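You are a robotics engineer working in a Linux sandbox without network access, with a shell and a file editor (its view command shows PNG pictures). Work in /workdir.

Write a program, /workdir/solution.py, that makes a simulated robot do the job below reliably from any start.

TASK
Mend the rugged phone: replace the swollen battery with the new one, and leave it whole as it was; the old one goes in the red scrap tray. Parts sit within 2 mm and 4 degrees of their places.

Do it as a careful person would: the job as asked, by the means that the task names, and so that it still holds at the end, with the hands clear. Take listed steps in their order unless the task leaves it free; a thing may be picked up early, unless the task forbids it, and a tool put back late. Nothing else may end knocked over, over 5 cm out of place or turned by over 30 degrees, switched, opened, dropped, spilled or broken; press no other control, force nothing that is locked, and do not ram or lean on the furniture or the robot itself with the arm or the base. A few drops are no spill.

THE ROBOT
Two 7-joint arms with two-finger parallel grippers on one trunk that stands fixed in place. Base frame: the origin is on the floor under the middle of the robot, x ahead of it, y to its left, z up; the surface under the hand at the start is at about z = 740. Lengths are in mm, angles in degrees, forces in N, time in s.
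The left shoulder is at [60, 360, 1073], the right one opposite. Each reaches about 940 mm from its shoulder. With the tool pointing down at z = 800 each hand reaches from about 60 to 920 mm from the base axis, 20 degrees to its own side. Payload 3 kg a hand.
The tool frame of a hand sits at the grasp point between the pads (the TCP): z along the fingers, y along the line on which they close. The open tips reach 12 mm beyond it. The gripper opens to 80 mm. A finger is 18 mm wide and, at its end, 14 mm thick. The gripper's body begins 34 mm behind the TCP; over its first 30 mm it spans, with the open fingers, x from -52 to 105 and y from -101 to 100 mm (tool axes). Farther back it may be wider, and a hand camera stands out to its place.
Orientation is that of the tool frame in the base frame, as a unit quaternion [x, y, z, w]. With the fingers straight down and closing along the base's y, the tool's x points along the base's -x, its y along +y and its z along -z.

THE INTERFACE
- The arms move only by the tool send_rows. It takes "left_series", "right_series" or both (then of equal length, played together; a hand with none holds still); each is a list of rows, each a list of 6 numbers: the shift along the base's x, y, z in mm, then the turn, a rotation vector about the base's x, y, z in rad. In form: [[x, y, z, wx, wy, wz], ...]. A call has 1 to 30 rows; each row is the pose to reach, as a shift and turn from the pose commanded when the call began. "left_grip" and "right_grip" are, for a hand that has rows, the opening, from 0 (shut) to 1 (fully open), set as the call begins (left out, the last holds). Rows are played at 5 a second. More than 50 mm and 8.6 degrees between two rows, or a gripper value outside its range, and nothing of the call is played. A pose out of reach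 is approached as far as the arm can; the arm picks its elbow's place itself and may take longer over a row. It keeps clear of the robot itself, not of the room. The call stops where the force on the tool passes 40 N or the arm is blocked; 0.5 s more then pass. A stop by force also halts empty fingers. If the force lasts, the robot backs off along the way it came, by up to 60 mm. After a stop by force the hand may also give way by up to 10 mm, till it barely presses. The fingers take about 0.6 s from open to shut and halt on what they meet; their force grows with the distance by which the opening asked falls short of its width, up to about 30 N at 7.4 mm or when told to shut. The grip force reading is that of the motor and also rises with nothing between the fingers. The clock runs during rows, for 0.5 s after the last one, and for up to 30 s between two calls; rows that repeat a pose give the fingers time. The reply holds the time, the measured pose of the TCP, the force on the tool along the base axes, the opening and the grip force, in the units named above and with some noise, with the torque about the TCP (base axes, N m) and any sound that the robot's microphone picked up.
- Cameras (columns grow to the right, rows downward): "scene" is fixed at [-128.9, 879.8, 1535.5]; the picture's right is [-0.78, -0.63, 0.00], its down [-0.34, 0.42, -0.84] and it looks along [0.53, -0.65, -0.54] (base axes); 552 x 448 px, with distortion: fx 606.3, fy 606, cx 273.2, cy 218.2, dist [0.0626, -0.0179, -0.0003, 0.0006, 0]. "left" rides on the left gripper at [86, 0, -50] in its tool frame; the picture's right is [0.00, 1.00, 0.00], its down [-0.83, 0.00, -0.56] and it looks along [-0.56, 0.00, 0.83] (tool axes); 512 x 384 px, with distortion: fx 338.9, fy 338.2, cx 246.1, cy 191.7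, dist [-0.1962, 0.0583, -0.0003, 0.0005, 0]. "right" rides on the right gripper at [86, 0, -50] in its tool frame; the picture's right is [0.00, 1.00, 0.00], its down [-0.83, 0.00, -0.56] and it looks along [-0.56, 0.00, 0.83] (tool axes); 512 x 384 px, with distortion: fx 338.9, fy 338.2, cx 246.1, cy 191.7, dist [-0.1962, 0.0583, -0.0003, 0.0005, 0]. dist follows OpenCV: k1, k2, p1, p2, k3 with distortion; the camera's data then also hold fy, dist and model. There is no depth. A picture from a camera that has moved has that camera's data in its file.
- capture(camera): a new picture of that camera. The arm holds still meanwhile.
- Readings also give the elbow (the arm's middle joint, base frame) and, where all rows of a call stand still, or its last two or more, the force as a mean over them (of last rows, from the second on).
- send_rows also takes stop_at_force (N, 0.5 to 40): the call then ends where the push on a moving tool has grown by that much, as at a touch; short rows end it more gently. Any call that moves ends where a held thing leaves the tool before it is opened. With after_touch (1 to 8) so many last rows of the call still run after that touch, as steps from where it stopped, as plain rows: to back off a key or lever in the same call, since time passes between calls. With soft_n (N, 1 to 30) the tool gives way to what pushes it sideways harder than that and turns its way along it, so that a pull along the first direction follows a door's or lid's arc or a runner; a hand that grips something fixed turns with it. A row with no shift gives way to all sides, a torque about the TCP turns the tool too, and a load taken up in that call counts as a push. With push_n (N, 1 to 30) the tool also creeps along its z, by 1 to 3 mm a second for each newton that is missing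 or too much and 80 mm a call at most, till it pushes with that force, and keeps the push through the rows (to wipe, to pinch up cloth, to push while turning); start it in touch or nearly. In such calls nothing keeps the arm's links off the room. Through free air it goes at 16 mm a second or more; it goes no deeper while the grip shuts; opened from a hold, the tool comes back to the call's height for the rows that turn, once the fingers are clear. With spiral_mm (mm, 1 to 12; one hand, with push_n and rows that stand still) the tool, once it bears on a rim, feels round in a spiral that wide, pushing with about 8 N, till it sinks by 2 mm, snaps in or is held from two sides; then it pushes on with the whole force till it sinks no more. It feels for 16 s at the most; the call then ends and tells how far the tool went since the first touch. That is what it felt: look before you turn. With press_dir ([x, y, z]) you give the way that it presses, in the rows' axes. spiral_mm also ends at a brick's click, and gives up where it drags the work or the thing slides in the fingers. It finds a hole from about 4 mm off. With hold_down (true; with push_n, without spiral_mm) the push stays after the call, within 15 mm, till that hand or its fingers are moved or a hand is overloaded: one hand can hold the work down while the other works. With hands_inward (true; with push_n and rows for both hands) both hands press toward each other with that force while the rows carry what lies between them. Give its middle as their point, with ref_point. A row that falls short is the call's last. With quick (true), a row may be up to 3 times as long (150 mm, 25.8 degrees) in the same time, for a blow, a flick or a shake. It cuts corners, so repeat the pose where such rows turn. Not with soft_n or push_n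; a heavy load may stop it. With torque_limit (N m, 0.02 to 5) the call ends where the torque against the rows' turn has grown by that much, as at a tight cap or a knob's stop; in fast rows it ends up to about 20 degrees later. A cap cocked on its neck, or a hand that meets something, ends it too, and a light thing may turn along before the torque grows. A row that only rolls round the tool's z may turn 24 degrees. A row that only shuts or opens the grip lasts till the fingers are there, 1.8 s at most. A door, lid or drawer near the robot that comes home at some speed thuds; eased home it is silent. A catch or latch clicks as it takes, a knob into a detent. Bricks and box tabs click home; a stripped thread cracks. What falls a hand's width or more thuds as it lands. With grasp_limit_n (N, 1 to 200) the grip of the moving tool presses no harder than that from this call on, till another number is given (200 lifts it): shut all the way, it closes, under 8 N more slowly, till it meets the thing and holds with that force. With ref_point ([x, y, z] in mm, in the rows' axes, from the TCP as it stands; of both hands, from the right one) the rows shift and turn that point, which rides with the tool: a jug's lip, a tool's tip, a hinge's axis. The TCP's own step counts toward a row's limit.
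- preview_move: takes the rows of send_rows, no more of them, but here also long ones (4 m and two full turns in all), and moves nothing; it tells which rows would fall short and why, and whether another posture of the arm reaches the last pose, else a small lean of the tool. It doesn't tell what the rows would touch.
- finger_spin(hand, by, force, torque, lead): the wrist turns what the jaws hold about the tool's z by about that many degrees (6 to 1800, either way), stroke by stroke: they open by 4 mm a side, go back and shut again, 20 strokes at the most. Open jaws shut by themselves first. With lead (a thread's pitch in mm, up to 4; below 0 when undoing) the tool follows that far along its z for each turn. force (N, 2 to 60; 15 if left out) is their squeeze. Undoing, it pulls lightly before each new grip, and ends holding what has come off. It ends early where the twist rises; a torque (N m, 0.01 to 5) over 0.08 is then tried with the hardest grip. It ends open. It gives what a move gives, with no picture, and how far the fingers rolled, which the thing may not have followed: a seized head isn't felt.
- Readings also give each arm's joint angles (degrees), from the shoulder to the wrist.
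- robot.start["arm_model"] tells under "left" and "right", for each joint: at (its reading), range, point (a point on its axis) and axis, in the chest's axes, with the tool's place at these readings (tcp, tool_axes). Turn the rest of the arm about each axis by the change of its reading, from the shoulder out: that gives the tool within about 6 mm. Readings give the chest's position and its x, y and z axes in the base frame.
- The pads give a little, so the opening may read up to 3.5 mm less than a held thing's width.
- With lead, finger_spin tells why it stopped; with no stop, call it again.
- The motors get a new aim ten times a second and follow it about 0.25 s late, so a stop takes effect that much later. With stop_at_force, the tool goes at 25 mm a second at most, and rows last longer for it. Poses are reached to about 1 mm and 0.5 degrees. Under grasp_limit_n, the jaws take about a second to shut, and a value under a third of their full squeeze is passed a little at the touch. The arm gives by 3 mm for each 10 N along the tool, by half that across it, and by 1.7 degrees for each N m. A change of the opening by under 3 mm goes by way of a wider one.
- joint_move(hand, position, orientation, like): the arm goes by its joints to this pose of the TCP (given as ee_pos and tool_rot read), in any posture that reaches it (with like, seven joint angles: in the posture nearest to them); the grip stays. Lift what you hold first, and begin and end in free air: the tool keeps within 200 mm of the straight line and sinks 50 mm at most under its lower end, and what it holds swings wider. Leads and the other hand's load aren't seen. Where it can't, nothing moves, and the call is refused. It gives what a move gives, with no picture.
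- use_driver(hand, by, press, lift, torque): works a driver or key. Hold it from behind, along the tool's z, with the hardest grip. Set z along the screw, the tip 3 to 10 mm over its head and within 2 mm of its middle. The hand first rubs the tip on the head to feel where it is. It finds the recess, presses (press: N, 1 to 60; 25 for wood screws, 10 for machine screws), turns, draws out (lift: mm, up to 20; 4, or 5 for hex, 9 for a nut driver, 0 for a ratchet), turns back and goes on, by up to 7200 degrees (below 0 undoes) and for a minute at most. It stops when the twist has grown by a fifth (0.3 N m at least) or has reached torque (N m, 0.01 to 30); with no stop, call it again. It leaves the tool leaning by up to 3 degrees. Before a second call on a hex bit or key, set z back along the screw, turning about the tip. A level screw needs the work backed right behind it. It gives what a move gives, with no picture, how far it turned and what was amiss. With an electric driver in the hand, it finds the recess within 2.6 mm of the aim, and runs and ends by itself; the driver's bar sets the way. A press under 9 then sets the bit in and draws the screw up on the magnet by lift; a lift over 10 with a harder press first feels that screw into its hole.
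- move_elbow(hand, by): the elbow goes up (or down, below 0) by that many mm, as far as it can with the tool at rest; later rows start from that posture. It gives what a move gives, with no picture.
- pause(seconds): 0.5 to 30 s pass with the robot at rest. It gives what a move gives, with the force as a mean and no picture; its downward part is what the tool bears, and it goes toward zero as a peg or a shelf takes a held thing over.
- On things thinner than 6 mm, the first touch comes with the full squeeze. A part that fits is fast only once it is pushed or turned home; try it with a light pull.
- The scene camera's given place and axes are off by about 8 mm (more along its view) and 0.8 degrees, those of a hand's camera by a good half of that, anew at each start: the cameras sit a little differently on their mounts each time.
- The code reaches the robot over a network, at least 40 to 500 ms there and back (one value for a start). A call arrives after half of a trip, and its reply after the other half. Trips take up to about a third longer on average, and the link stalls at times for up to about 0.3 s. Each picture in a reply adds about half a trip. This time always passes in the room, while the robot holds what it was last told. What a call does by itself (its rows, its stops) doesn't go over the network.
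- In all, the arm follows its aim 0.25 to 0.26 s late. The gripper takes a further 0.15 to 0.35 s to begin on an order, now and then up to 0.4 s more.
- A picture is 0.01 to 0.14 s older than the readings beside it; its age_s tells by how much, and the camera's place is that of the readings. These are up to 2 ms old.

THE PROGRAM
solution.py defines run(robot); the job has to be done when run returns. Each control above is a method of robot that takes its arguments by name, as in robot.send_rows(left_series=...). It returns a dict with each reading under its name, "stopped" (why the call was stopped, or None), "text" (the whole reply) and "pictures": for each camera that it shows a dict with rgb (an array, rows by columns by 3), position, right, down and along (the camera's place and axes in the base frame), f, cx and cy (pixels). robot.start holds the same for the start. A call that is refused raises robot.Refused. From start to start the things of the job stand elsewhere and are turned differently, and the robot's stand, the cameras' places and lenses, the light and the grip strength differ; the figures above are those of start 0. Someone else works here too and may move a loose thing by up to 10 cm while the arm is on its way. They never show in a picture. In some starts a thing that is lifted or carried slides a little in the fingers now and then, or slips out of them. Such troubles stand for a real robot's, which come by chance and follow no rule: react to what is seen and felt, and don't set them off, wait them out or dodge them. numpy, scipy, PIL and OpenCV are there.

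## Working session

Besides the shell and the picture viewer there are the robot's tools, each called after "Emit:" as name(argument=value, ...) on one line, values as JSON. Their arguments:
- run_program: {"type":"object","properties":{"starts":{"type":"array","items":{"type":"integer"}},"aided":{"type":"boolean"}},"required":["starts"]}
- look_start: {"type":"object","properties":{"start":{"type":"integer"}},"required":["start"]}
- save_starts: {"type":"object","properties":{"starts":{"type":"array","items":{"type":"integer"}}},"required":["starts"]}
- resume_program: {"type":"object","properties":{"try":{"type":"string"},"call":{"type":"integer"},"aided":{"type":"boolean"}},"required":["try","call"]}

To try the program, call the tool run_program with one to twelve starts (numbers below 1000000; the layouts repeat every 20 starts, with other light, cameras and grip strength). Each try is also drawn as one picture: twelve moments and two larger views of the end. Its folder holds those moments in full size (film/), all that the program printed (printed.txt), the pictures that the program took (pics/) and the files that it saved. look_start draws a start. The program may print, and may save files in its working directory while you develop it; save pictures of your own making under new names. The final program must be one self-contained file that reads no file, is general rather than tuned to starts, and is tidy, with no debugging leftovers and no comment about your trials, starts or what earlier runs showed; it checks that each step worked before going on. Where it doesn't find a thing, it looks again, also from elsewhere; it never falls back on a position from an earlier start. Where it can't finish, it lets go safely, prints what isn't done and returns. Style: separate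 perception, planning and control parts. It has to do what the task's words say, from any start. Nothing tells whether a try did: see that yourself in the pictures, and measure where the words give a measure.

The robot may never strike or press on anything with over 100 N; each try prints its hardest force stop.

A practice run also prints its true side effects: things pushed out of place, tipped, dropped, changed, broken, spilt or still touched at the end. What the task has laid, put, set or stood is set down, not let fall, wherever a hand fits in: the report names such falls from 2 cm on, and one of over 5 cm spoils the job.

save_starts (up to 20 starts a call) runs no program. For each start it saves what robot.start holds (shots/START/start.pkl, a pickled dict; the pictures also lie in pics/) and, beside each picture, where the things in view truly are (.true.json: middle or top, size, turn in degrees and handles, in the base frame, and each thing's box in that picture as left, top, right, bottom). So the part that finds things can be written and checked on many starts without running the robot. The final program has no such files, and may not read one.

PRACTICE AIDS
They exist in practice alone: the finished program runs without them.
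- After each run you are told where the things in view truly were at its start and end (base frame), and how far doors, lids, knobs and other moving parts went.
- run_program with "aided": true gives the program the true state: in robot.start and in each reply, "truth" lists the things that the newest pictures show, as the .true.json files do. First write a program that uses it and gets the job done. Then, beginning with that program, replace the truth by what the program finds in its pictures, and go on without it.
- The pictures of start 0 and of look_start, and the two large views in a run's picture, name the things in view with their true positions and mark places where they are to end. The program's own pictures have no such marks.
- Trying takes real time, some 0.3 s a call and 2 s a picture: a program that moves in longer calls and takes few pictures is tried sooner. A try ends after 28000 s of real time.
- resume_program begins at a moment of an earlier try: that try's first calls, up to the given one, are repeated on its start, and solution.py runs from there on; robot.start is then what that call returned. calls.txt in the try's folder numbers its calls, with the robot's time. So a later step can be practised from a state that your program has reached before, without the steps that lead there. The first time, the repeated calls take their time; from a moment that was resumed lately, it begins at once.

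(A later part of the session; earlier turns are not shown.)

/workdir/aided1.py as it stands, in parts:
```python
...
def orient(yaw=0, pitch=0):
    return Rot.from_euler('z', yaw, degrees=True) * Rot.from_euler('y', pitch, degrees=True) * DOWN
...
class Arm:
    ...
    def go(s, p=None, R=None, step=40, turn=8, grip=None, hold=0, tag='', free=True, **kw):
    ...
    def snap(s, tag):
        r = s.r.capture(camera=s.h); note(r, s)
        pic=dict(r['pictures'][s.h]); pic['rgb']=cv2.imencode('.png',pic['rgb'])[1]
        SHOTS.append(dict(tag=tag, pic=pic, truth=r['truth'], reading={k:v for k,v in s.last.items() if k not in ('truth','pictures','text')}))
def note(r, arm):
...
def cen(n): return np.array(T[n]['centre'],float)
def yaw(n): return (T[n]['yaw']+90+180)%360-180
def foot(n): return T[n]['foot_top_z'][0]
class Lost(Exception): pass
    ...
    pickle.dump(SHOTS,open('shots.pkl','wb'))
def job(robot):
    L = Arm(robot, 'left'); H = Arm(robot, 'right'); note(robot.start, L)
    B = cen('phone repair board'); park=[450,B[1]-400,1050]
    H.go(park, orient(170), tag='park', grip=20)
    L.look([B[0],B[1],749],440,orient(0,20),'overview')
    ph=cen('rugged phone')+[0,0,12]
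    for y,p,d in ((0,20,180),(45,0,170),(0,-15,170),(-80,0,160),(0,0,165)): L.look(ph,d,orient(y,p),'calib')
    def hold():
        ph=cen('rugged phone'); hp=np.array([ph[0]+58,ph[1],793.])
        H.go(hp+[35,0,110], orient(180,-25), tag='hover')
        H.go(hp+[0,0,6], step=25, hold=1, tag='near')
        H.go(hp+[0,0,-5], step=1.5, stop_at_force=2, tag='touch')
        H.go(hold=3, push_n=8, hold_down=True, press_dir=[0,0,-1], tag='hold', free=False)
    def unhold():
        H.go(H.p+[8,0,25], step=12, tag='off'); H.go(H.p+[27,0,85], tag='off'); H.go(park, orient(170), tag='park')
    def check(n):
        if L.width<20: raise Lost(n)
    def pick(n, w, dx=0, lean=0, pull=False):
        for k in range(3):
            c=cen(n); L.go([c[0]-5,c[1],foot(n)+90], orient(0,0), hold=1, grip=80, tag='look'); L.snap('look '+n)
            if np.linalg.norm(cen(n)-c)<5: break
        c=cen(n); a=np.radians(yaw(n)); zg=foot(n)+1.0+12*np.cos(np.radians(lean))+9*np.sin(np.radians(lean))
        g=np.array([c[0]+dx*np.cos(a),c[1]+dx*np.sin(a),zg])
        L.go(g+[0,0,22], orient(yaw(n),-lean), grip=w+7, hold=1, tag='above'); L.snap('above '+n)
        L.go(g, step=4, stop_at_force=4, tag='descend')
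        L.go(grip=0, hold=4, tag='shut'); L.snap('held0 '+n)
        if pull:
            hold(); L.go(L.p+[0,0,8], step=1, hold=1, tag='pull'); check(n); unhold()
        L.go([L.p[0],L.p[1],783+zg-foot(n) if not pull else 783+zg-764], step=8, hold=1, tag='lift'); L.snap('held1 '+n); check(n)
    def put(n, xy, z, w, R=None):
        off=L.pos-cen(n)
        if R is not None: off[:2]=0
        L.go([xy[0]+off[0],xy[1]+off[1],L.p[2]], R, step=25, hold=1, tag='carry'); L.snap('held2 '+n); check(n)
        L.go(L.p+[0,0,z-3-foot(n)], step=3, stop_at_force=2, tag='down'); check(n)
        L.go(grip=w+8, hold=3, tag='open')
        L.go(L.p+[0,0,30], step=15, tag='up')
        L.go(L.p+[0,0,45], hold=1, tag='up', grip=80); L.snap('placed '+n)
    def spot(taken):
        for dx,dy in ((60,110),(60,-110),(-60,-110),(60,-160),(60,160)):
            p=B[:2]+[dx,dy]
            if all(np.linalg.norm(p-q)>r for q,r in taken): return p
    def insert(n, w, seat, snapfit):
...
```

```bash
cd /workdir && for s in 14 6; do echo == $s; grep -v "calib" runs/011_start$s/printed.txt | cut -c1-260 | head -52; done
```

```text
== 14
      TRUTH new battery [453.0, 95.0, 762.0] -90.0 0 rel [-103.4, -149.2, -264.7]
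      TRUTH phone back cover [517.0, -25.0, 771.0] -90.0 0 rel [-39.4, -269.2, -255.7]
      TRUTH red scrap tray [528.0, -120.0, 760.0] -171.0 0 rel [-28.4, -364.2, -266.7]
      TRUTH rugged phone [533.0, -25.0, 766.0] -90.0 0 rel [-23.4, -269.2, -260.7]
      TRUTH phone repair board [523.0, -25.0, 750.0] -90.0 0 rel [-33.4, -269.2, -276.7]
      TRUTH rugged phone leaflet [840.0, 62.0, 873.0] -81.0 0 rel [283.6, -182.2, -153.7]
r park     t=5.0 pos=[449.1, -425.4, 1050.0] err=[-0.9, -0.4, 0.0] rpy=[0.2, 0.0, 170.2] F=[0.0, 0.7, -0.4] w=20.4 gf=0.1 []
l overview t=7.3 pos=[479.4, -24.6, 1099.9] err=[-0.8, 0.4, 0.4] rpy=[0.1, 20.0, 0.1] F=[-0.1, -0.3, 0.4] w=80.4 gf=0.0 []
l look     t=20.8 pos=[511.6, -25.1, 854.2] err=[-0.4, -0.1, 0.2] rpy=[-0.2, 0.1, 0.1] F=[-0.6, 0.6, 0.7] w=80.4 gf=0.0 []
l above    t=22.1 pos=[500.8, -24.5, 801.0] err=[-0.2, 0.5, 0.5] rpy=[0.1, -11.0, -0.1] F=[-0.5, 1.1, 0.0] w=65.2 gf=0.1 []
l descend  t=23.9 pos=[501.0, -25.1, 779.1] err=[0.0, -0.1, 0.6] rpy=[0.1, -11.0, -0.1] F=[0.6, 0.1, -0.2] w=65.2 gf=0.0 []
l shut     t=25.9 pos=[501.1, -25.0, 778.8] err=[0.1, 0.0, 0.3] rpy=[0.1, -11.1, -0.1] F=[-0.19, -0.05, -0.02] w=57.0 gf=43.9 []
r hover    t=29.6 pos=[626.6, -26.0, 903.4] err=[0.6, -1.0, 0.4] rpy=[0.2, -24.8, -179.9] F=[0.3, -0.2, 0.2] w=20.4 gf=0.1 []
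r near     t=32.1 pos=[591.1, -25.0, 799.0] err=[0.1, 0.0, 0.0] rpy=[0.2, -24.8, -179.9] F=[-0.3, -0.2, 0.4] w=20.4 gf=0.0 []
r touch    t=34.0 pos=[591.2, -24.9, 793.0] err=[0.2, 0.1, 5.0] rpy=[0.2, -24.8, -179.8] F=[-0.5, 0.2, 0.4] w=20.4 gf=0.1 ["stopped in row 6 (right hand): the force on the tool changed by as much as was asked; the commanded pose now lies on the row's lin"]
r hold     t=35.4 pos=[591.2, -24.8, 792.8] err=[0.0, 0.1, -0.2] rpy=[-0.1, -24.8, -179.8] F=[-3.32, -2.3, 8.42] w=20.5 gf=0.1 []
l pull     t=37.7 pos=[500.5, -25.5, 786.3] err=[-0.5, -0.5, -0.2] rpy=[0.1, -11.1, -0.1] F=[0.2, 0.0, 0.6] w=57.0 gf=44.4 ['heard: pop']
      TRUTH phone back cover [517.0, -26.0, 779.0] -90.0 0 rel [16.5, -0.5, -7.3]
r off      t=38.9 pos=[599.2, -25.2, 814.1] err=[0.0, -0.3, -3.9] rpy=[0.2, -24.8, -179.9] F=[-0.7, 1.1, -0.3] w=20.6 gf=0.1 []
r off      t=40.0 pos=[626.7, -25.0, 900.0] err=[0.5, 0.2, 0.9] rpy=[0.2, -24.7, -179.9] F=[-0.2, 0.9, -0.8] w=20.6 gf=0.0 []
r park     t=43.0 pos=[450.0, -424.5, 1050.1] err=[0.0, 0.5, 0.1] rpy=[-0.3, -0.0, 170.1] F=[0.7, 0.1, 0.5] w=20.6 gf=0.1 []
l lift     t=44.1 pos=[501.3, -25.0, 797.8] err=[0.3, 0.0, 0.3] rpy=[0.1, -11.0, -0.1] F=[0.8, -0.6, 0.7] w=57.0 gf=44.1 []
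      TRUTH phone back cover [517.0, -25.0, 790.0] -90.0 0 rel [15.7, 0.0, -7.8]
      TRUTH inner seal lid [517.0, -25.0, 770.0] -90.0 0 rel [15.7, 0.0, -27.8]
l carry    t=46.2 pos=[567.4, 85.6, 797.7] err=[0.1, 0.6, 0.2] rpy=[0.1, -11.1, -0.2] F=[0.6, 0.1, -0.3] w=57.0 gf=44.0 []
      TRUTH phone back cover [583.0, 86.0, 790.0] -90.0 0 rel [15.6, 0.4, -7.7]
l down     t=49.6 pos=[567.5, 84.5, 763.6] err=[0.2, -0.5, 3.1] rpy=[0.1, -11.0, -0.1] F=[-0.1, -0.3, 0.2] w=57.0 gf=43.7 ["stopped in row 13 (left hand): the force on the tool changed by as much as was asked; the commanded pose now lies on the row's lin"]
      TRUTH phone back cover [583.0, 84.0, 756.0] -90.0 0 rel [15.5, -0.5, -7.6]
l open     t=51.4 pos=[567.5, 84.5, 763.6] err=[0.0, 0.0, 0.0] rpy=[0.1, -11.0, -0.1] F=[-0.13, -0.03, 0.15] w=66.1 gf=0.0 []
l up       t=52.3 pos=[567.7, 84.7, 793.2] err=[0.2, 0.2, -0.4] rpy=[0.1, -11.0, -0.1] F=[0.0, -0.3, -0.9] w=66.1 gf=0.1 []
l up       t=53.5 pos=[567.5, 85.1, 838.4] err=[0.0, 0.6, -0.2] rpy=[0.1, -11.0, -0.1] F=[-0.1, -1.0, 0.4] w=80.1 gf=0.1 []
l look     t=55.2 pos=[512.2, -25.4, 849.8] err=[-0.8, -0.4, -0.2] rpy=[0.1, 0.1, 0.0] F=[-0.8, 0.0, 0.2] w=80.1 gf=0.0 []
l look     t=56.2 pos=[512.1, -24.4, 853.4] err=[0.1, 0.6, -0.6] rpy=[0.0, 0.0, 0.0] F=[0.8, 0.0, 0.5] w=80.1 gf=0.1 []
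l above    t=57.5 pos=[505.2, -24.9, 800.4] err=[0.2, 0.1, -0.1] rpy=[-0.2, -10.9, -0.2] F=[-0.3, 0.0, -0.1] w=53.1 gf=0.0 []
l descend  t=59.3 pos=[504.9, -24.2, 778.7] err=[-0.1, 0.8, 0.2] rpy=[-0.1, -10.9, -0.2] F=[0.4, 0.1, 0.1] w=53.1 gf=0.1 []
l shut     t=61.1 pos=[504.8, -24.3, 778.8] err=[-0.2, 0.7, 0.3] rpy=[-0.1, -11.0, -0.2] F=[-0.12, -0.07, -0.08] w=45.3 gf=43.5 []
r hover    t=64.1 pos=[625.9, -24.1, 903.8] err=[-0.1, -0.1, 0.8] rpy=[-0.1, -25.1, 179.9] F=[0.2, -0.6, 1.0] w=20.6 gf=0.1 ['heard: pop']
r near     t=65.9 pos=[591.0, -23.4, 799.5] err=[0.0, 0.6, 0.5] rpy=[-0.2, -25.1, 179.9] F=[0.9, -0.3, 0.6] w=20.6 gf=0.0 []
r touch    t=67.8 pos=[590.9, -23.4, 793.0] err=[-0.1, 0.6, 5.0] rpy=[-0.2, -25.1, 179.9] F=[-1.0, 0.1, -0.2] w=20.6 gf=0.1 ["stopped in row 7 (right hand): the force on the tool changed by as much as was asked; the commanded pose now lies on the row's lin"]
r hold     t=69.1 pos=[590.9, -23.3, 792.9] err=[0.0, 0.1, -0.1] rpy=[-0.1, -25.0, 179.8] F=[-1.66, -0.69, 7.31] w=20.4 gf=0.0 []
l pull     t=71.5 pos=[504.4, -25.8, 787.2] err=[-0.6, -0.8, 0.7] rpy=[0.0, -11.1, -0.2] F=[-0.9, 0.5, 0.4] w=45.3 gf=43.2 []
      TRUTH inner seal lid [517.0, -26.0, 779.0] -90.0 0 rel [12.6, -0.2, -8.2]
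      TRUTH rugged phone [533.0, -24.0, 766.0] -90.0 1 rel [28.6, 1.8, -21.2]
r off      t=72.7 pos=[598.4, -24.0, 814.1] err=[-0.5, -0.6, -3.9] rpy=[-0.2, -25.1, 179.9] F=[-0.6, -0.2, 0.1] w=20.6 gf=0.0 []
      TRUTH rugged phone [533.0, -24.0, 766.0] -90.0 0 rel [-65.4, 0.0, -48.1]
r off      t=73.8 pos=[625.6, -24.4, 899.1] err=[0.2, -0.4, 0.0] rpy=[-0.2, -25.0, 179.9] F=[0.3, -0.7, -0.7] w=20.6 gf=0.0 []
r park     t=76.8 pos=[450.0, -424.2, 1050.7] err=[0.0, 0.8, 0.7] rpy=[-0.3, -0.0, 170.0] F=[0.7, 0.0, 0.1] w=20.6 gf=0.0 []
      TRUTH inner seal lid [518.0, -24.0, 778.0] -90.0 0 rel [68.0, 400.2, -272.7]
l lift     t=77.9 pos=[504.8, -25.0, 798.7] err=[-0.2, 0.0, 1.2] rpy=[0.0, -11.1, -0.2] F=[-0.1, -0.6, -0.4] w=45.3 gf=43.6 []
      TRUTH inner seal lid [517.0, -25.0, 790.0] -90.0 0 rel [12.2, 0.0, -8.7]
      TRUTH swollen battery [517.0, -24.0, 769.0] -90.0 0 rel [12.2, 1.0, -29.7]
Traceback (most recent call last):
== 6
      TRUTH new battery [503.0, 195.0, 762.0] -90.0 0 rel [-10.8, -130.2, -297.7]
      TRUTH phone back cover [567.0, 75.0, 771.0] -90.0 0 rel [53.2, -250.2, -288.7]
      TRUTH red scrap tray [557.0, -24.0, 760.0] 100.0 0 rel [43.2, -349.2, -299.7]
      TRUTH rugged phone [583.0, 75.0, 766.0] -90.0 0 rel [69.2, -250.2, -293.7]
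      TRUTH phone repair board [573.0, 75.0, 750.0] -90.0 0 rel [59.2, -250.2, -309.7]
      TRUTH rugged phone leaflet [905.0, 54.0, 873.0] -87.0 0 rel [391.2, -271.2, -186.7]
r park     t=5.0 pos=[450.0, -324.8, 1049.8] err=[0.0, 0.2, -0.2] rpy=[-0.2, 0.1, 170.0] F=[-0.3, 0.4, 0.7] w=19.9 gf=0.1 []
l overview t=7.3 pos=[531.1, 73.5, 1098.4] err=[0.9, -1.5, -1.1] rpy=[0.0, 19.8, 0.1] F=[0.3, -0.5, -1.0] w=80.0 gf=0.0 []
l look     t=20.9 pos=[561.8, 74.6, 854.2] err=[-0.2, -0.4, 0.2] rpy=[-0.0, 0.1, -0.1] F=[-0.5, -0.8, -0.8] w=80.0 gf=0.0 []
l above    t=22.1 pos=[551.7, 75.1, 800.3] err=[0.7, 0.1, -0.2] rpy=[-0.0, -11.0, 0.1] F=[-0.2, 0.4, 0.0] w=65.0 gf=0.1 []
l descend  t=24.0 pos=[551.1, 76.1, 777.7] err=[0.1, 1.1, -0.8] rpy=[-0.0, -10.9, 0.1] F=[-0.1, -0.4, -0.2] w=65.0 gf=0.0 []
l shut     t=25.7 pos=[551.0, 76.3, 777.8] err=[0.0, 1.3, -0.7] rpy=[-0.0, -10.9, 0.1] F=[-0.08, -0.33, 0.25] w=57.5 gf=29.2 ['heard: pop']
r hover    t=29.5 pos=[662.3, 52.8, 909.6] err=[-13.7, -22.2, 6.6] rpy=[0.0, -23.7, 179.3] F=[-0.2, 0.9, -0.5] w=19.9 gf=0.1 ['right hand out of reach, approached as far as the arm can: row 13 (row 13: the arm is stretched; short by 26.0 mm and 1.0 degrees)']
r near     t=31.7 pos=[641.7, 75.4, 799.9] err=[0.7, 0.4, 0.9] rpy=[0.0, -23.7, 179.3] F=[-0.3, -0.1, -0.1] w=19.9 gf=0.1 []
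r touch    t=33.7 pos=[642.4, 75.4, 793.0] err=[1.4, 0.4, 5.0] rpy=[0.0, -23.7, 179.3] F=[0.8, 0.0, 1.2] w=19.9 gf=0.0 ["stopped in row 7 (right hand): the force on the tool changed by as much as was asked; the commanded pose now lies on the row's lin"]
r hold     t=35.1 pos=[642.7, 75.5, 792.9] err=[0.3, 0.1, -0.1] rpy=[0.0, -23.7, 179.3] F=[-3.85, -2.62, 7.87] w=19.9 gf=0.0 []
l pull     t=37.0 pos=[550.1, 75.6, 781.3] err=[-0.9, 0.6, -5.2] rpy=[-0.0, -11.0, 0.1] F=[0.5, 0.3, -0.8] w=57.5 gf=28.7 ['left hand out of reach, approached as far as the arm can: row 7 (row 7: the arm would meet the other arm; short by 3.0 mm and 0.0 ']
      TRUTH phone back cover [566.0, 76.0, 775.0] -90.0 0 rel [15.9, 0.4, -6.3]
      TRUTH rugged phone [583.0, 75.0, 766.0] -90.0 1 rel [32.9, -0.6, -15.3]
r off      t=38.4 pos=[649.7, 74.2, 813.4] err=[-0.7, -1.2, -4.6] rpy=[0.0, -23.7, 179.4] F=[-0.3, -0.3, -0.4] w=19.9 gf=0.0 []
      TRUTH rugged phone [583.0, 75.0, 766.0] -90.0 0 rel [-66.7, 0.8, -47.4]
r off      t=39.3 pos=[650.0, 74.8, 817.3] err=[-26.7, 0.6, -81.1] rpy=[0.0, -23.7, 179.3] F=[-1.4, 0.4, 0.3] w=19.9 gf=0.1 ['right hand out of reach, approached as far as the arm can: row 1 (row 1: the arm is stretched; short by 26.0 mm and 0.0 degrees)']
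r park     t=43.2 pos=[448.6, -325.7, 1050.2] err=[-1.4, -0.7, 0.2] rpy=[0.1, 0.0, 169.9] F=[-0.1, 0.9, -1.0] w=19.9 gf=0.1 []
l lift     t=44.6 pos=[550.5, 76.1, 797.5] err=[0.4, 0.5, 0.0] rpy=[-0.0, -10.9, 0.1] F=[-0.7, 0.2, -0.4] w=57.5 gf=29.4 []
      TRUTH phone back cover [567.0, 76.0, 791.0] -90.0 0 rel [16.5, -0.1, -6.5]
      TRUTH inner seal lid [567.0, 75.0, 770.0] -90.0 0 rel [16.5, -1.1, -27.5]
l carry    t=46.6 pos=[616.2, 185.3, 797.3] err=[-0.3, 0.2, -0.2] rpy=[-0.0, -10.9, 0.1] F=[0.6, -0.2, -0.4] w=57.5 gf=29.0 []
      TRUTH phone back cover [632.0, 185.0, 791.0] -90.0 0 rel [15.8, -0.3, -6.3]
l down     t=50.1 pos=[616.7, 185.8, 762.8] err=[0.2, 0.7, 3.3] rpy=[-0.0, -10.9, 0.1] F=[-0.4, 0.1, 0.1] w=57.5 gf=29.0 ["stopped in row 13 (left hand): the force on the tool changed by as much as was asked; the commanded pose now lies on the row's lin"]
      TRUTH phone back cover [633.0, 186.0, 756.0] -90.0 0 rel [16.3, 0.2, -6.8]
l open     t=51.6 pos=[616.7, 185.8, 762.8] err=[0.0, 0.0, 0.0] rpy=[-0.0, -10.9, 0.1] F=[-0.11, 0.02, 0.06] w=66.4 gf=0.0 []
l up       t=52.7 pos=[615.6, 185.7, 793.6] err=[-1.1, -0.1, 0.8] rpy=[-0.0, -10.9, 0.1] F=[-0.5, 0.3, 0.0] w=66.4 gf=0.2 []
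l up       t=53.9 pos=[617.2, 186.5, 838.5] err=[0.5, 0.7, 0.7] rpy=[-0.0, -10.9, 0.1] F=[-0.5, 0.6, -0.2] w=80.3 gf=0.1 []
l look     t=55.5 pos=[564.1, 75.4, 850.7] err=[1.1, 0.4, 0.7] rpy=[-0.1, -0.0, -0.2] F=[-1.0, -0.1, -0.3] w=80.3 gf=0.1 []
l look     t=56.6 pos=[563.0, 75.5, 853.7] err=[1.0, 0.5, -0.3] rpy=[-0.1, -0.0, -0.1] F=[-1.2, 0.3, 0.8] w=80.3 gf=0.0 []
l above    t=57.9 pos=[554.5, 74.7, 800.4] err=[-0.5, -0.3, -0.1] rpy=[-0.2, -10.9, 0.1] F=[0.3, 1.1, 0.1] w=53.0 gf=0.0 []
l descend  t=60.1 pos=[555.1, 75.0, 777.8] err=[0.1, 0.0, -0.7] rpy=[-0.1, -10.9, 0.2] F=[-1.1, -1.0, 0.5] w=53.0 gf=0.2 ["stopped in row 6 (left hand): the force on the tool changed by as much as was asked; the commanded pose now lies on the row's line"]
l shut     t=62.0 pos=[555.1, 75.0, 777.8] err=[0.0, 0.0, 0.0] rpy=[-0.1, -10.8, 0.1] F=[-0.04, -0.1, 0.09] w=45.4 gf=28.7 []
r hover    t=65.7 pos=[660.6, 53.4, 910.2] err=[-15.4, -21.6, 7.2] rpy=[0.4, -23.5, 179.6] F=[-0.8, 0.0, 0.5] w=19.9 gf=0.1 ['right hand out of reach, approached as far as the arm can: row 13 (row 13: the arm is stretched; short by 28.0 mm and 2.0 degrees)']
r near     t=67.8 pos=[639.2, 73.9, 800.6] err=[-1.8, -1.1, 1.6] rpy=[0.4, -23.5, 179.6] F=[0.5, -0.4, -0.4] w=19.9 gf=0.0 []
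r touch    t=70.4 pos=[643.2, 73.4, 793.1] err=[2.2, -1.6, 5.1] rpy=[0.3, -23.5, 179.5] F=[0.0, 0.2, 1.0] w=19.9 gf=0.0 ["stopped in row 8 (right hand): the force on the tool changed by as much as was asked; the commanded pose now lies on the row's lin"]
r hold     t=71.7 pos=[643.4, 73.7, 792.9] err=[0.2, 0.3, -0.2] rpy=[0.2, -23.7, 179.7] F=[-4.35, -3.15, 8.31] w=19.0 gf=0.0 []
l pull     t=73.7 pos=[555.3, 75.3, 779.1] err=[0.2, 0.3, -6.7] rpy=[-0.1, -10.3, 0.1] F=[3.6, -0.1, -3.3] w=45.4 gf=29.1 ['left hand out of reach, approached as far as the arm can: row 7 (row 7: the arm would meet the other arm; short by 4.0 mm and 0.0 ']
      TRUTH inner seal lid [567.0, 75.0, 771.0] -90.0 1 rel [11.7, -0.3, -8.1]
      TRUTH rugged phone [583.0, 75.0, 767.0] -90.0 1 rel [27.7, -0.3, -12.1]
r off      t=75.0 pos=[650.3, 72.8, 814.0] err=[-0.9, -0.6, -4.1] rpy=[0.3, -23.5, 179.5] F=[-0.9, 0.2, -0.2] w=19.9 gf=0.2 []
      TRUTH inner seal lid [567.0, 75.0, 772.0] -90.0 0 rel [-83.3, 2.2, -42.0]
r off      t=75.8 pos=[650.2, 72.7, 813.9] err=[-27.1, -0.1, -85.1] rpy=[0.4, -23.5, 179.6] F=[-0.1, 0.1, -0.6] w=19.9 gf=0.1 ['right hand out of reach, approached as far as the arm can: row 1 (row 1: the arm is stretched; short by 31.0 mm and 0.0 degrees)']
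r park     t=80.3 pos=[504.6, -184.3, 981.2] err=[54.6, 140.7, -68.8] rpy=[0.8, -6.3, 175.0] F=[0.3, 0.2, -0.2] w=19.9 gf=0.0 ['the right forearm leant on something, up to 176 N', 'heard: pop', 'hardest press of base, trunk or arm so far: 110 N', 'stops so far
      TRUTH phone repair board [573.0, 77.0, 750.0] -90.0 0 rel [68.4, 261.3, -231.2]
      TRUTH rugged phone [583.0, 76.0, 766.0] -90.0 0 rel [78.4, 260.3, -215.2]
      TRUTH red scrap tray [557.0, -22.0, 760.0] 100.0 0 rel [52.4, 162.3, -221.2]
```

View /workdir/runs/011_start14/film.png

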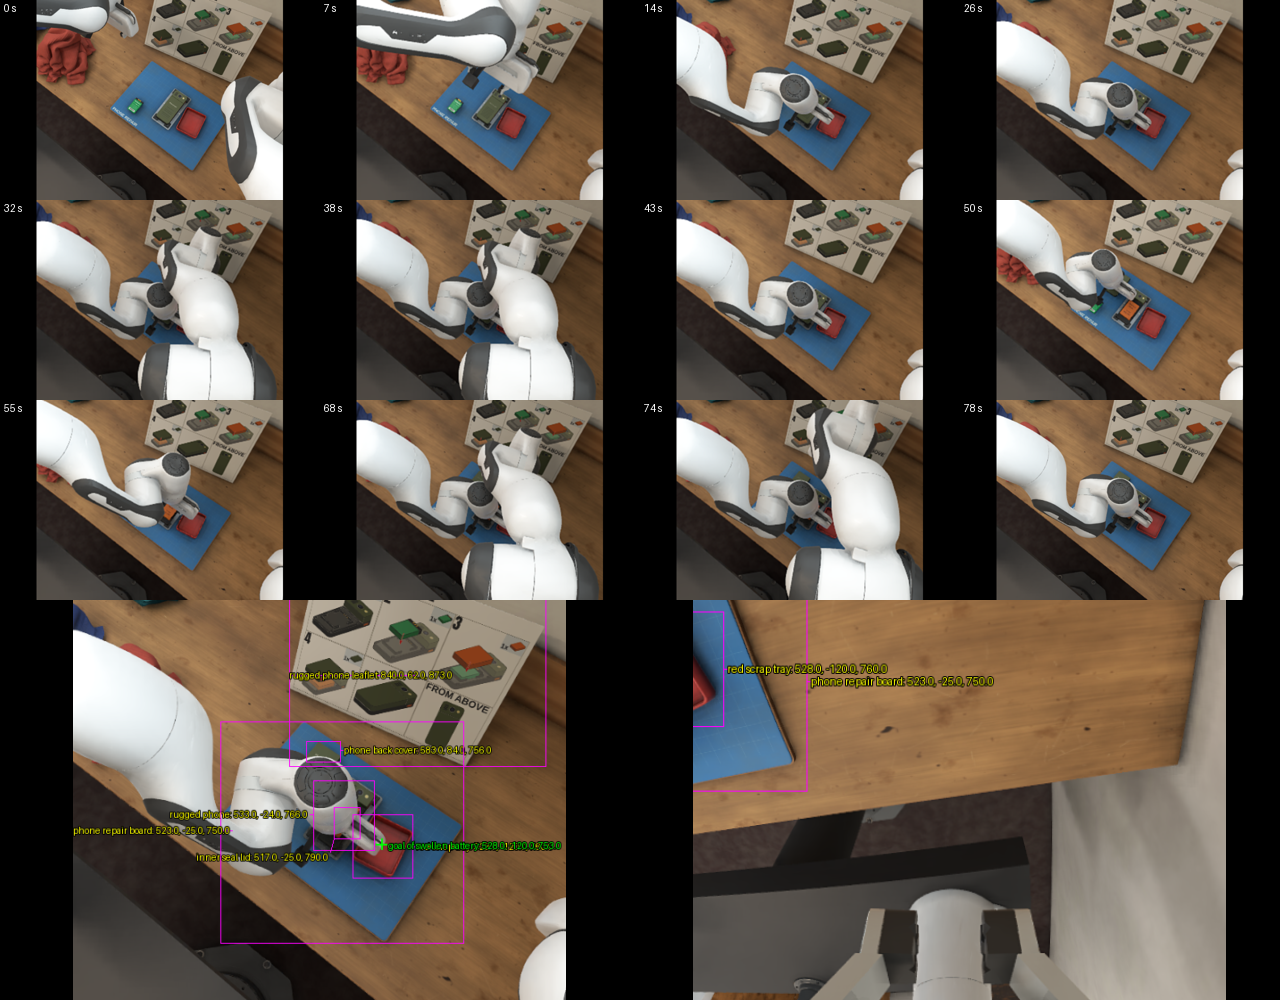

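```bash
cd /workdir && python - <<'EOF'
src=open('aided1.py').read()
head=src[:src.index('def job(robot):')]
job='''
def job(robot):
    L = Arm(robot, 'left'); H = Arm(robot, 'right'); note(robot.start, L)
    B = cen('phone repair board'); park=[450,B[1]-400,1050]
    H.go(park, orient(170), tag='park', grip=20)
    mode={473:0,523:1,573:2}[int(round(B[0]))]
    print('MODE',mode)
    def grab(n,w):
        c=cen(n); L.go([c[0]-5,c[1],foot(n)+90], orient(0,0), hold=1, grip=80, tag='look'); L.snap('look '+n)
        c=cen(n); g=np.array([c[0],c[1],foot(n)+13])
        L.go(g+[0,0,22], orient(yaw(n),0), grip=w+7, hold=1, tag='above')
        L.go(g, step=4, stop_at_force=4, tag='descend')
        L.go(grip=0, hold=4, tag='shut'); L.snap('held')
    def free(n):
        p0=L.p.copy(); R0=L.R
        for k in range(1,9):
            if mode==0: L.go(p0+[0,-0.7*k,0],hold=3,tag='y',free=False)
            if mode==1: L.go(p0+[0.7*k,0,0],hold=3,tag='x',free=False)
            if mode==2: L.go(p0,Rot.from_euler('z',0.6*k,degrees=True)*R0,hold=3,tag='rz',free=False); L.R=Rot.from_euler('z',0.6*k,degrees=True)*R0
            print('     torque',L.last['left_torque'])
            if 'pop' in L.last['text'] or np.linalg.norm(L.last['left_mean force'])>18: break
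        L.go(p0,R0,hold=1,tag='back'); L.snap('x')
        L.go(p0+[0,0,2],hold=3,tag='lift'); L.snap('x')
        if L.last['left_mean force'][2]<-1.2: raise Lost('stuck')
        L.go(p0+[0,0,22],step=6,hold=3,tag='lift'); L.snap('x')
    def put(n, xy, z, w):
        L.go([xy[0],xy[1],L.p[2]], step=25, hold=1, tag='carry'); L.snap('held2 '+n)
        L.go(L.p+[0,0,z-3-foot(n)], step=3, stop_at_force=2, tag='down')
        L.go(grip=w+8, hold=3, tag='open')
        L.go(L.p+[0,0,60], step=15, tag='up')
    grab('phone back cover',58); free('phone back cover'); put('phone back cover',B[:2]+[60,110],749,58)
    L.go([B[0]-10,B[1],850],tag='look',hold=1); L.snap('phone')
    grab('inner seal lid',46); free('inner seal lid'); put('inner seal lid',B[:2]+[60,-110],749,46)
'''
open('exp9.py','w').write(head+job)
EOF
cp exp9.py solution.py
python - <<'EOF'
import json
for s in range(20):
    t=json.load(open(f'/workdir/shots/{s}/'+[f for f in __import__('os').listdir(f'/workdir/shots/{s}') if 'scene' in f and 'true' in f][0])) if any('true' in f for f in __import__('os').listdir(f'/workdir/shots/{s}')) else None
    if t is None:
        import glob; t=json.load(open(glob.glob(f'/workdir/shots/{s}/pics/*scene*true*')[0]))
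    th=t['things'] if isinstance(t,dict) else t
    d={x['name']:x for x in th}
    print(s,[(n[:9],d[n]['centre'][:2],d[n]['yaw']) for n in ('phone repair board','red scrap tray','new battery','rugged phone leaflet') if n in d], [n for n in d if n not in('phone repair board','red scrap tray','new battery','rugged phone leaflet','rugged phone','phone back cover')])
EOF
```

```text
0 [('phone rep', [473.0, 75.0], -90.0), ('red scrap', [401.0, -60.0], -90.0), ('new batte', [403.0, 195.0], -90.0), ('rugged ph', [794.0, 95.0], -97.0)] ['scrap red', 'red staff t-shirt']
1 [('phone rep', [473.0, -75.0], -90.0), ('red scrap', [401.0, -210.0], -90.0), ('new batte', [403.0, 45.0], -90.0), ('rugged ph', [773.0, -88.0], -97.0)] ['scrap red']
2 [('phone rep', [523.0, 125.0], -90.0), ('red scrap', [451.0, -10.0], -90.0), ('new batte', [453.0, 245.0], -90.0), ('rugged ph', [796.0, 225.0], -89.0)] ['scrap red', 'red staff t-shirt']
3 [('phone rep', [523.0, -25.0], -90.0), ('red scrap', [451.0, -160.0], -90.0), ('new batte', [453.0, 95.0], -90.0), ('rugged ph', [796.0, 74.0], -87.0)] ['scrap red', 'red staff t-shirt']
4 [('phone rep', [473.0, -25.0], -90.0), ('red scrap', [401.0, -160.0], -90.0), ('new batte', [403.0, 95.0], -90.0), ('rugged ph', [812.0, -63.0], -96.0)] ['scrap red', 'red staff t-shirt']
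5 [('phone rep', [473.0, 25.0], -90.0), ('red scrap', [401.0, -110.0], -90.0), ('new batte', [403.0, 145.0], -90.0), ('rugged ph', [781.0, 138.0], -97.0)] ['scrap red', 'red staff t-shirt']
6 [('phone rep', [573.0, 75.0], -90.0), ('red scrap', [557.0, -24.0], 100.0), ('new batte', [503.0, 195.0], -90.0), ('rugged ph', [905.0, 54.0], -87.0)] ['scrap red', 'red staff t-shirt']
7 [('phone rep', [473.0, -25.0], -90.0), ('red scrap', [401.0, -160.0], -90.0), ('new batte', [403.0, 95.0], -90.0), ('rugged ph', [779.0, 90.0], -77.0)] ['scrap red', 'red staff t-shirt']
8 [('phone rep', [473.0, -75.0], -90.0), ('red scrap', [401.0, -210.0], -90.0), ('new batte', [403.0, 45.0], -90.0), ('rugged ph', [758.0, -19.0], -97.0)] ['scrap red']
9 [('phone rep', [523.0, 125.0], -90.0), ('red scrap', [580.0, 228.0], -8.0), ('new batte', [453.0, 245.0], -90.0), ('rugged ph', [848.0, 173.0], -94.0)] ['scrap red', 'red staff t-shirt']
10 [('phone rep', [523.0, 75.0], -90.0), ('red scrap', [451.0, -60.0], -90.0), ('new batte', [453.0, 195.0], -90.0)] ['scrap red', 'red staff t-shirt']
11 [('phone rep', [523.0, 25.0], -90.0), ('red scrap', [451.0, -110.0], -90.0), ('new batte', [453.0, 145.0], -90.0), ('rugged ph', [819.0, 108.0], -86.0)] ['scrap red', 'red staff t-shirt']
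12 [('phone rep', [473.0, 125.0], -90.0), ('red scrap', [401.0, -10.0], -90.0), ('new batte', [403.0, 245.0], -90.0), ('rugged ph', [773.0, 280.0], -86.0)] ['scrap red', 'red staff t-shirt']
13 [('phone rep', [523.0, 75.0], -90.0), ('red scrap', [451.0, -60.0], -90.0), ('new batte', [453.0, 195.0], -90.0), ('rugged ph', [824.0, 175.0], -77.0)] ['scrap red', 'red staff t-shirt']
14 [('phone rep', [523.0, -25.0], -90.0), ('red scrap', [528.0, -120.0], -171.0), ('new batte', [453.0, 95.0], -90.0), ('rugged ph', [840.0, 62.0], -81.0)] ['scrap red', 'red staff t-shirt']
15 [('phone rep', [473.0, 25.0], -90.0), ('red scrap', [401.0, -110.0], -90.0), ('new batte', [403.0, 145.0], -90.0), ('rugged ph', [794.0, -32.0], -88.0)] ['scrap red']
16 [('phone rep', [523.0, 125.0], -90.0), ('red scrap', [451.0, -10.0], -90.0), ('new batte', [453.0, 245.0], -90.0)] ['scrap red', 'red staff t-shirt']
17 [('phone rep', [473.0, 25.0], -90.0), ('red scrap', [401.0, -110.0], -90.0), ('new batte', [403.0, 145.0], -90.0), ('rugged ph', [748.0, 141.0], -93.0)] ['scrap red', 'red staff t-shirt']
18 [('phone rep', [473.0, 75.0], -90.0), ('red scrap', [401.0, -60.0], -90.0), ('new batte', [403.0, 195.0], -90.0), ('rugged ph', [772.0, 192.0], -91.0)] ['scrap red', 'red staff t-shirt']
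19 [('phone rep', [473.0, 25.0], -90.0), ('red scrap', [401.0, -110.0], -90.0), ('new batte', [403.0, 145.0], -90.0), ('rugged ph', [778.0, 48.0], -98.0)] ['scrap red', 'red staff t-shirt']
```

Emit:
run_program(starts=[1,3,6], aided=true)

```text
start 1: the program ran to its end; ended at 68 s after 48 calls; force stops 0; side effects: none; picture: runs/012_start1/film.png
truly, at the start (base frame, mm): new battery middle [403.0, 45.0, 762.0], turned -90.0 degrees; phone back cover middle [467.0, -75.0, 771.0], turned -90.0 degrees; scrap red top [401.0, -210.0, 753.0], turned -90.0 degrees; rugged phone leaflet middle [773.0, -88.0, 873.0], turned -97.0 degrees; red scrap tray middle [401.0, -210.0, 760.0], turned -90.0 degrees; rugged phone middle [483.0, -75.0, 766.0], turned -90.0 degrees; phone repair board middle [473.0, -75.0, 750.0], turned -90.0 degrees
truly, at the end (base frame, mm): new battery middle [403.0, 45.0, 762.0], turned -90.0 degrees; inner seal lid middle [531.0, -184.0, 755.0], turned -90.0 degrees; phone back cover middle [533.0, 35.0, 756.0], turned -90.0 degrees; swollen battery middle [467.0, -75.0, 769.0], turned -90.0 degrees; scrap red top [401.0, -210.0, 753.0], turned -90.0 degrees; rugged phone middle [483.0, -75.0, 766.0], turned -90.0 degrees; phone repair board middle [473.0, -75.0, 750.0], turned -90.0 degrees; red scrap tray middle [401.0, -210.0, 760.0], turned -90.0 degrees; rugged phone leaflet middle [773.0, -88.0, 873.0], turned -97.0 degrees
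 t=41.9 pos=[461.8, -75.2, 848.9] err=[-1.2, -0.2, -1.1] rpy=[0.0, 0.0, 0.0] F=[-0.2, 0.6, -0.2] w=66.2 gf=0.0 []
l look     t=43.3 pos=[461.9, -75.2, 852.6] err=[-1.1, -0.2, -1.4] rpy=[-0.1, 0.0, 0.0] F=[-0.4, -0.1, -0.2] w=80.0 gf=0.0 []
l above    t=44.9 pos=[466.7, -75.7, 796.4] err=[-1.3, -0.7, -2.6] rpy=[-0.1, 0.0, 0.0] F=[-0.1, -0.2, 0.1] w=53.1 gf=0.0 []
l descend  t=46.6 pos=[469.3, -74.8, 778.8] err=[1.3, 0.2, 1.8] rpy=[0.0, 0.0, 0.0] F=[-0.3, -0.1, -0.3] w=53.1 gf=0.2 []
l shut     t=48.6 pos=[469.2, -74.8, 778.8] err=[-0.1, 0.0, 0.0] rpy=[0.0, 0.0, 0.0] F=[0.02, -0.09, -0.02] w=45.6 gf=23.6 []
l y        t=50.4 pos=[469.2, -74.8, 778.8] err=[-0.1, 0.7, 0.0] rpy=[0.0, 0.0, 0.0] F=[-0.2, -0.13, -0.26] w=45.6 gf=23.8 []
     torque [0.0, -0.02, 0.0]
l y        t=51.9 pos=[469.2, -75.6, 778.6] err=[-0.1, 0.6, -0.2] rpy=[0.1, 0.0, 0.0] F=[-0.63, 2.24, 0.49] w=45.6 gf=24.0 []
     torque [0.03, 0.02, 0.04]
l y        t=53.4 pos=[469.2, -76.4, 778.5] err=[-0.1, 0.5, -0.3] rpy=[0.1, -0.0, 0.1] F=[-0.15, 2.73, 0.78] w=45.6 gf=23.8 ['heard: pop']
     torque [0.06, 0.01, 0.03]
l back     t=54.4 pos=[468.7, -75.0, 779.8] err=[-0.6, -0.2, 1.0] rpy=[-0.1, -0.1, 0.0] F=[0.5, 0.0, 2.5] w=45.6 gf=24.1 []
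      TRUTH inner seal lid [467.0, -75.0, 771.0] -90.0 0 rel [-1.7, 0.0, -8.8]
l lift     t=56.2 pos=[468.7, -74.0, 779.8] err=[-0.6, 0.8, -1.0] rpy=[0.0, 0.0, 0.0] F=[0.31, -2.1, 0.18] w=45.6 gf=24.0 []
l lift     t=58.5 pos=[469.3, -73.9, 801.1] err=[0.0, 0.9, 0.3] rpy=[0.0, 0.0, 0.0] F=[0.11, -0.01, -0.03] w=45.6 gf=24.0 []
      TRUTH inner seal lid [468.0, -74.0, 792.0] -90.0 0 rel [-1.3, -0.1, -9.1]
      TRUTH swollen battery [467.0, -75.0, 769.0] -90.0 0 rel [-2.3, -1.1, -32.1]
l carry    t=60.9 pos=[532.5, -183.8, 800.5] err=[-0.5, 1.2, -0.3] rpy=[0.0, 0.0, 0.0] F=[0.0, 0.8, -0.4] w=45.6 gf=23.9 []
      TRUTH inner seal lid [531.0, -184.0, 792.0] -90.0 0 rel [-1.5, -0.2, -8.5]
l down     t=64.8 pos=[532.2, -184.6, 763.7] err=[-0.8, 0.4, 2.9] rpy=[0.0, 0.0, 0.0] F=[0.5, 1.0, -0.7] w=45.6 gf=24.1 ["stopped in row 14 (left hand): the force on the tool changed by as much as was asked; the commanded pose now lies on the row's lin"]
      TRUTH inner seal lid [531.0, -184.0, 755.0] -90.0 0 rel [-1.2, 0.6, -8.7]
l open     t=66.5 pos=[532.3, -184.6, 763.7] err=[0.1, 0.0, 0.0] rpy=[0.0, 0.0, 0.0] F=[-0.02, 0.21, -0.07] w=54.6 gf=0.1 []
l up       t=68.0 pos=[531.7, -183.0, 824.6] err=[-0.5, 1.6, 0.9] rpy=[0.0, -0.1, 0.0] F=[-0.3, 0.0, -0.8] w=54.6 gf=0.0 []

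start 3: the program ran to its end; ended at 63 s after 48 calls; force stops 0; side effects: none; picture: runs/012_start3/film.png
truly, at the start (base frame, mm): new battery middle [453.0, 95.0, 762.0], turned -90.0 degrees; phone back cover middle [517.0, -25.0, 771.0], turned -90.0 degrees; scrap red top [451.0, -160.0, 753.0], turned -90.0 degrees; rugged phone leaflet middle [796.0, 74.0, 873.0], turned -87.0 degrees; red scrap tray middle [451.0, -160.0, 760.0], turned -90.0 degrees; rugged phone middle [533.0, -25.0, 766.0], turned -90.0 degrees; phone repair board middle [523.0, -25.0, 750.0], turned -90.0 degrees; red staff t-shirt middle [452.0, 481.0, 782.0]
truly, at the end (base frame, mm): new battery middle [453.0, 95.0, 762.0], turned -90.0 degrees; inner seal lid middle [583.0, -135.0, 755.0], turned -90.0 degrees; phone back cover middle [583.0, 85.0, 756.0], turned -90.0 degrees; swollen battery middle [518.0, -25.0, 769.0], turned -90.0 degrees; scrap red top [451.0, -160.0, 753.0], turned -90.0 degrees; rugged phone middle [534.0, -25.0, 766.0], turned -90.0 degrees; phone repair board middle [523.0, -25.0, 750.0], turned -90.0 degrees; red scrap tray middle [451.0, -160.0, 760.0], turned -90.0 degrees; rugged phone leaflet middle [796.0, 74.0, 873.0], turned -87.0 degrees
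=[0.6, 0.0, 0.3] w=66.2 gf=0.0 []
l look     t=40.4 pos=[511.0, -25.5, 853.0] err=[-1.0, -0.5, -1.0] rpy=[0.1, 0.0, 0.0] F=[-0.2, -0.7, 0.7] w=79.7 gf=0.0 []
l above    t=41.7 pos=[516.6, -25.1, 798.7] err=[-0.4, -0.1, -0.3] rpy=[0.1, 0.0, 0.0] F=[-0.8, -0.4, -1.1] w=53.1 gf=0.0 []
l descend  t=43.5 pos=[516.5, -25.0, 777.0] err=[-0.5, 0.0, 0.0] rpy=[0.1, 0.0, 0.0] F=[-0.2, 0.4, -0.4] w=53.1 gf=0.0 []
l shut     t=45.3 pos=[516.5, -24.8, 776.9] err=[-0.5, 0.2, -0.1] rpy=[0.1, 0.0, 0.0] F=[0.01, 0.05, -0.05] w=45.1 gf=37.9 []
l x        t=46.8 pos=[517.0, -25.3, 776.9] err=[-0.7, -0.3, -0.1] rpy=[0.1, 0.0, 0.0] F=[-0.89, 0.83, 0.45] w=45.1 gf=38.0 []
     torque [0.04, 0.01, 0.02]
l x        t=48.2 pos=[517.2, -25.1, 776.5] err=[-1.2, -0.1, -0.5] rpy=[0.1, 0.0, -0.1] F=[-2.39, -0.91, -0.04] w=45.1 gf=37.7 []
     torque [0.0, 0.0, -0.06]
l x        t=49.5 pos=[517.9, -25.1, 776.9] err=[-1.2, -0.1, -0.1] rpy=[0.1, 0.1, -0.1] F=[-2.82, -0.32, 0.41] w=45.1 gf=37.7 ['heard: pop']
     torque [0.01, 0.02, 0.0]
l back     t=50.5 pos=[516.6, -25.0, 776.7] err=[-0.4, 0.0, -0.3] rpy=[0.1, 0.0, 0.0] F=[0.7, 0.1, -0.5] w=45.1 gf=38.0 []
      TRUTH inner seal lid [517.0, -25.0, 770.0] -90.0 0 rel [0.4, 0.0, -6.7]
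l lift     t=52.0 pos=[516.6, -25.1, 778.5] err=[-0.4, -0.1, -0.5] rpy=[0.1, 0.0, 0.0] F=[0.52, 0.09, 0.08] w=45.1 gf=37.6 []
      TRUTH inner seal lid [517.0, -25.0, 772.0] -90.0 0 rel [0.4, 0.1, -6.5]
l lift     t=54.2 pos=[516.8, -25.0, 798.5] err=[-0.2, 0.0, -0.5] rpy=[0.1, 0.0, -0.1] F=[-0.28, 0.21, -0.23] w=45.1 gf=37.5 []
      TRUTH inner seal lid [518.0, -25.0, 792.0] -90.0 0 rel [1.2, 0.0, -6.5]
      TRUTH swollen battery [518.0, -25.0, 769.0] -90.0 0 rel [1.2, 0.0, -29.5]
l carry    t=56.3 pos=[581.9, -135.0, 799.0] err=[-1.1, 0.0, 0.0] rpy=[0.1, 0.0, -0.1] F=[0.3, 0.0, -0.5] w=45.1 gf=37.6 []
      TRUTH inner seal lid [583.0, -135.0, 792.0] -90.0 0 rel [1.1, 0.0, -7.0]
l down     t=59.7 pos=[582.7, -135.4, 765.7] err=[-0.3, -0.4, 6.7] rpy=[0.1, 0.0, -0.1] F=[-0.5, 0.4, -0.1] w=44.9 gf=36.5 ["stopped in row 13 (left hand): the force on the tool changed by as much as was asked; the commanded pose now lies on the row's lin"]
      TRUTH inner seal lid [583.0, -135.0, 755.0] -90.0 0 rel [0.3, 0.4, -10.7]
l open     t=61.3 pos=[582.0, -134.7, 765.9] err=[-0.7, 0.7, 0.2] rpy=[0.1, 0.0, -0.1] F=[0.05, -0.11, 0.15] w=54.1 gf=0.1 []
l up       t=62.6 pos=[583.1, -135.2, 825.5] err=[0.4, 0.2, -0.2] rpy=[0.1, 0.0, 0.0] F=[0.3, -1.1, 0.4] w=54.1 gf=0.0 []

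start 6: the program ran to its end; ended at 50 s after 40 calls; force stops 0; side effects: none; picture: runs/012_start6/film.png
truly, at the start (base frame, mm): new battery middle [503.0, 195.0, 762.0], turned -90.0 degrees; phone back cover middle [567.0, 75.0, 771.0], turned -90.0 degrees; scrap red top [557.0, -24.0, 753.0], turned 100.0 degrees; red scrap tray middle [557.0, -24.0, 760.0], turned 100.0 degrees; red staff t-shirt middle [502.0, 581.0, 782.0]; rugged phone middle [583.0, 75.0, 766.0], turned -90.0 degrees; phone repair board middle [573.0, 75.0, 750.0], turned -90.0 degrees; rugged phone leaflet middle [905.0, 54.0, 873.0], turned -87.0 degrees
truly, at the end (base frame, mm): inner seal lid middle [634.0, -35.0, 766.0], turned -89.0 degrees; phone back cover middle [633.0, 185.0, 756.0], turned -90.0 degrees; swollen battery middle [567.0, 75.0, 769.0], turned -89.0 degrees; scrap red top [557.0, -23.0, 753.0], turned 100.0 degrees; red scrap tray middle [557.0, -23.0, 760.0], turned 100.0 degrees; rugged phone middle [583.0, 75.0, 766.0], turned -90.0 degrees; phone repair board middle [573.0, 75.0, 750.0], turned -90.0 degrees; rugged phone leaflet middle [905.0, 54.0, 873.0], turned -87.0 degrees
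   t=27.3 pos=[631.1, 185.4, 768.3] err=[0.0, 0.0, 0.0] rpy=[-0.1, 0.0, 0.2] F=[-0.14, 0.02, 0.0] w=66.1 gf=0.0 []
l up       t=28.7 pos=[632.0, 186.0, 828.0] err=[0.9, 0.6, -0.3] rpy=[-0.1, 0.0, 0.2] F=[0.5, -0.3, -0.1] w=66.1 gf=0.0 []
l look     t=30.2 pos=[563.7, 75.2, 849.5] err=[0.7, 0.2, -0.5] rpy=[-0.1, 0.0, 0.3] F=[-0.2, 1.1, 0.1] w=66.1 gf=0.0 []
l look     t=31.8 pos=[562.7, 75.4, 853.9] err=[0.7, 0.4, -0.1] rpy=[-0.1, 0.0, 0.3] F=[0.9, 0.2, -0.2] w=80.1 gf=0.1 []
l above    t=33.2 pos=[567.7, 75.2, 798.8] err=[0.7, 0.2, -0.2] rpy=[-0.1, 0.0, 0.2] F=[1.1, 0.9, -0.8] w=53.0 gf=0.1 []
l descend  t=35.0 pos=[568.0, 74.7, 776.8] err=[1.0, -0.3, -0.2] rpy=[-0.1, 0.0, 0.3] F=[-0.4, -0.3, -0.6] w=53.0 gf=0.1 []
l shut     t=36.9 pos=[568.1, 74.9, 776.9] err=[1.1, -0.1, -0.1] rpy=[-0.1, 0.0, 0.2] F=[0.01, 0.05, 0.07] w=45.7 gf=28.8 []
l rz       t=38.4 pos=[568.1, 74.9, 776.9] err=[1.1, -0.1, -0.1] rpy=[-0.1, 0.0, 0.7] F=[-0.18, 0.06, 0.33] w=45.7 gf=28.8 ['heard: pop']
     torque [0.01, 0.0, -0.03]
l back     t=39.4 pos=[568.1, 74.9, 776.8] err=[1.1, -0.1, -0.2] rpy=[-0.1, 0.0, 0.1] F=[-0.7, -0.2, -0.2] w=45.7 gf=28.8 []
l lift     t=40.8 pos=[568.1, 75.0, 778.7] err=[1.1, 0.0, -0.3] rpy=[-0.1, 0.0, 0.1] F=[0.01, -0.04, -0.08] w=45.7 gf=28.7 []
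      TRUTH inner seal lid [567.0, 75.0, 772.0] -90.0 0 rel [-1.1, 0.0, -6.7]
l lift     t=42.9 pos=[567.1, 75.2, 799.5] err=[0.1, 0.2, 0.5] rpy=[-0.1, 0.0, 0.1] F=[-0.3, -0.01, -0.19] w=45.7 gf=28.2 []
      TRUTH inner seal lid [566.0, 75.0, 793.0] -90.0 0 rel [-1.1, -0.2, -6.5]
      TRUTH swollen battery [567.0, 75.0, 769.0] -89.0 0 rel [-0.1, -0.2, -30.5]
l carry    t=44.9 pos=[633.9, -34.4, 799.1] err=[0.9, 0.6, 0.1] rpy=[-0.1, 0.0, 0.1] F=[-1.1, -0.6, 0.1] w=45.7 gf=29.0 []
      TRUTH inner seal lid [633.0, -35.0, 792.0] -90.0 0 rel [-0.9, -0.6, -7.1]
l down     t=47.0 pos=[634.8, -34.2, 783.7] err=[1.8, 0.8, 24.7] rpy=[-0.1, 0.0, 0.1] F=[0.4, -0.4, 1.2] w=45.7 gf=28.7 ["stopped in row 7 (left hand): the force on the tool changed by as much as was asked; the commanded pose now lies on the row's line"]
      TRUTH inner seal lid [634.0, -34.0, 777.0] -90.0 0 rel [-0.8, 0.2, -6.7]
l open     t=48.8 pos=[634.8, -34.3, 783.7] err=[0.0, -0.1, 0.0] rpy=[-0.1, 0.0, 0.1] F=[-0.05, -0.01, 0.07] w=54.4 gf=0.0 []
      TRUTH inner seal lid [634.0, -35.0, 766.0] -89.0 19 rel [-0.8, -0.7, -17.7]
l up       t=50.1 pos=[633.9, -33.3, 842.6] err=[-0.9, 0.9, -1.1] rpy=[-0.1, 0.0, 0.2] F=[1.1, 0.6, 0.0] w=54.4 gf=0.0 []
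```

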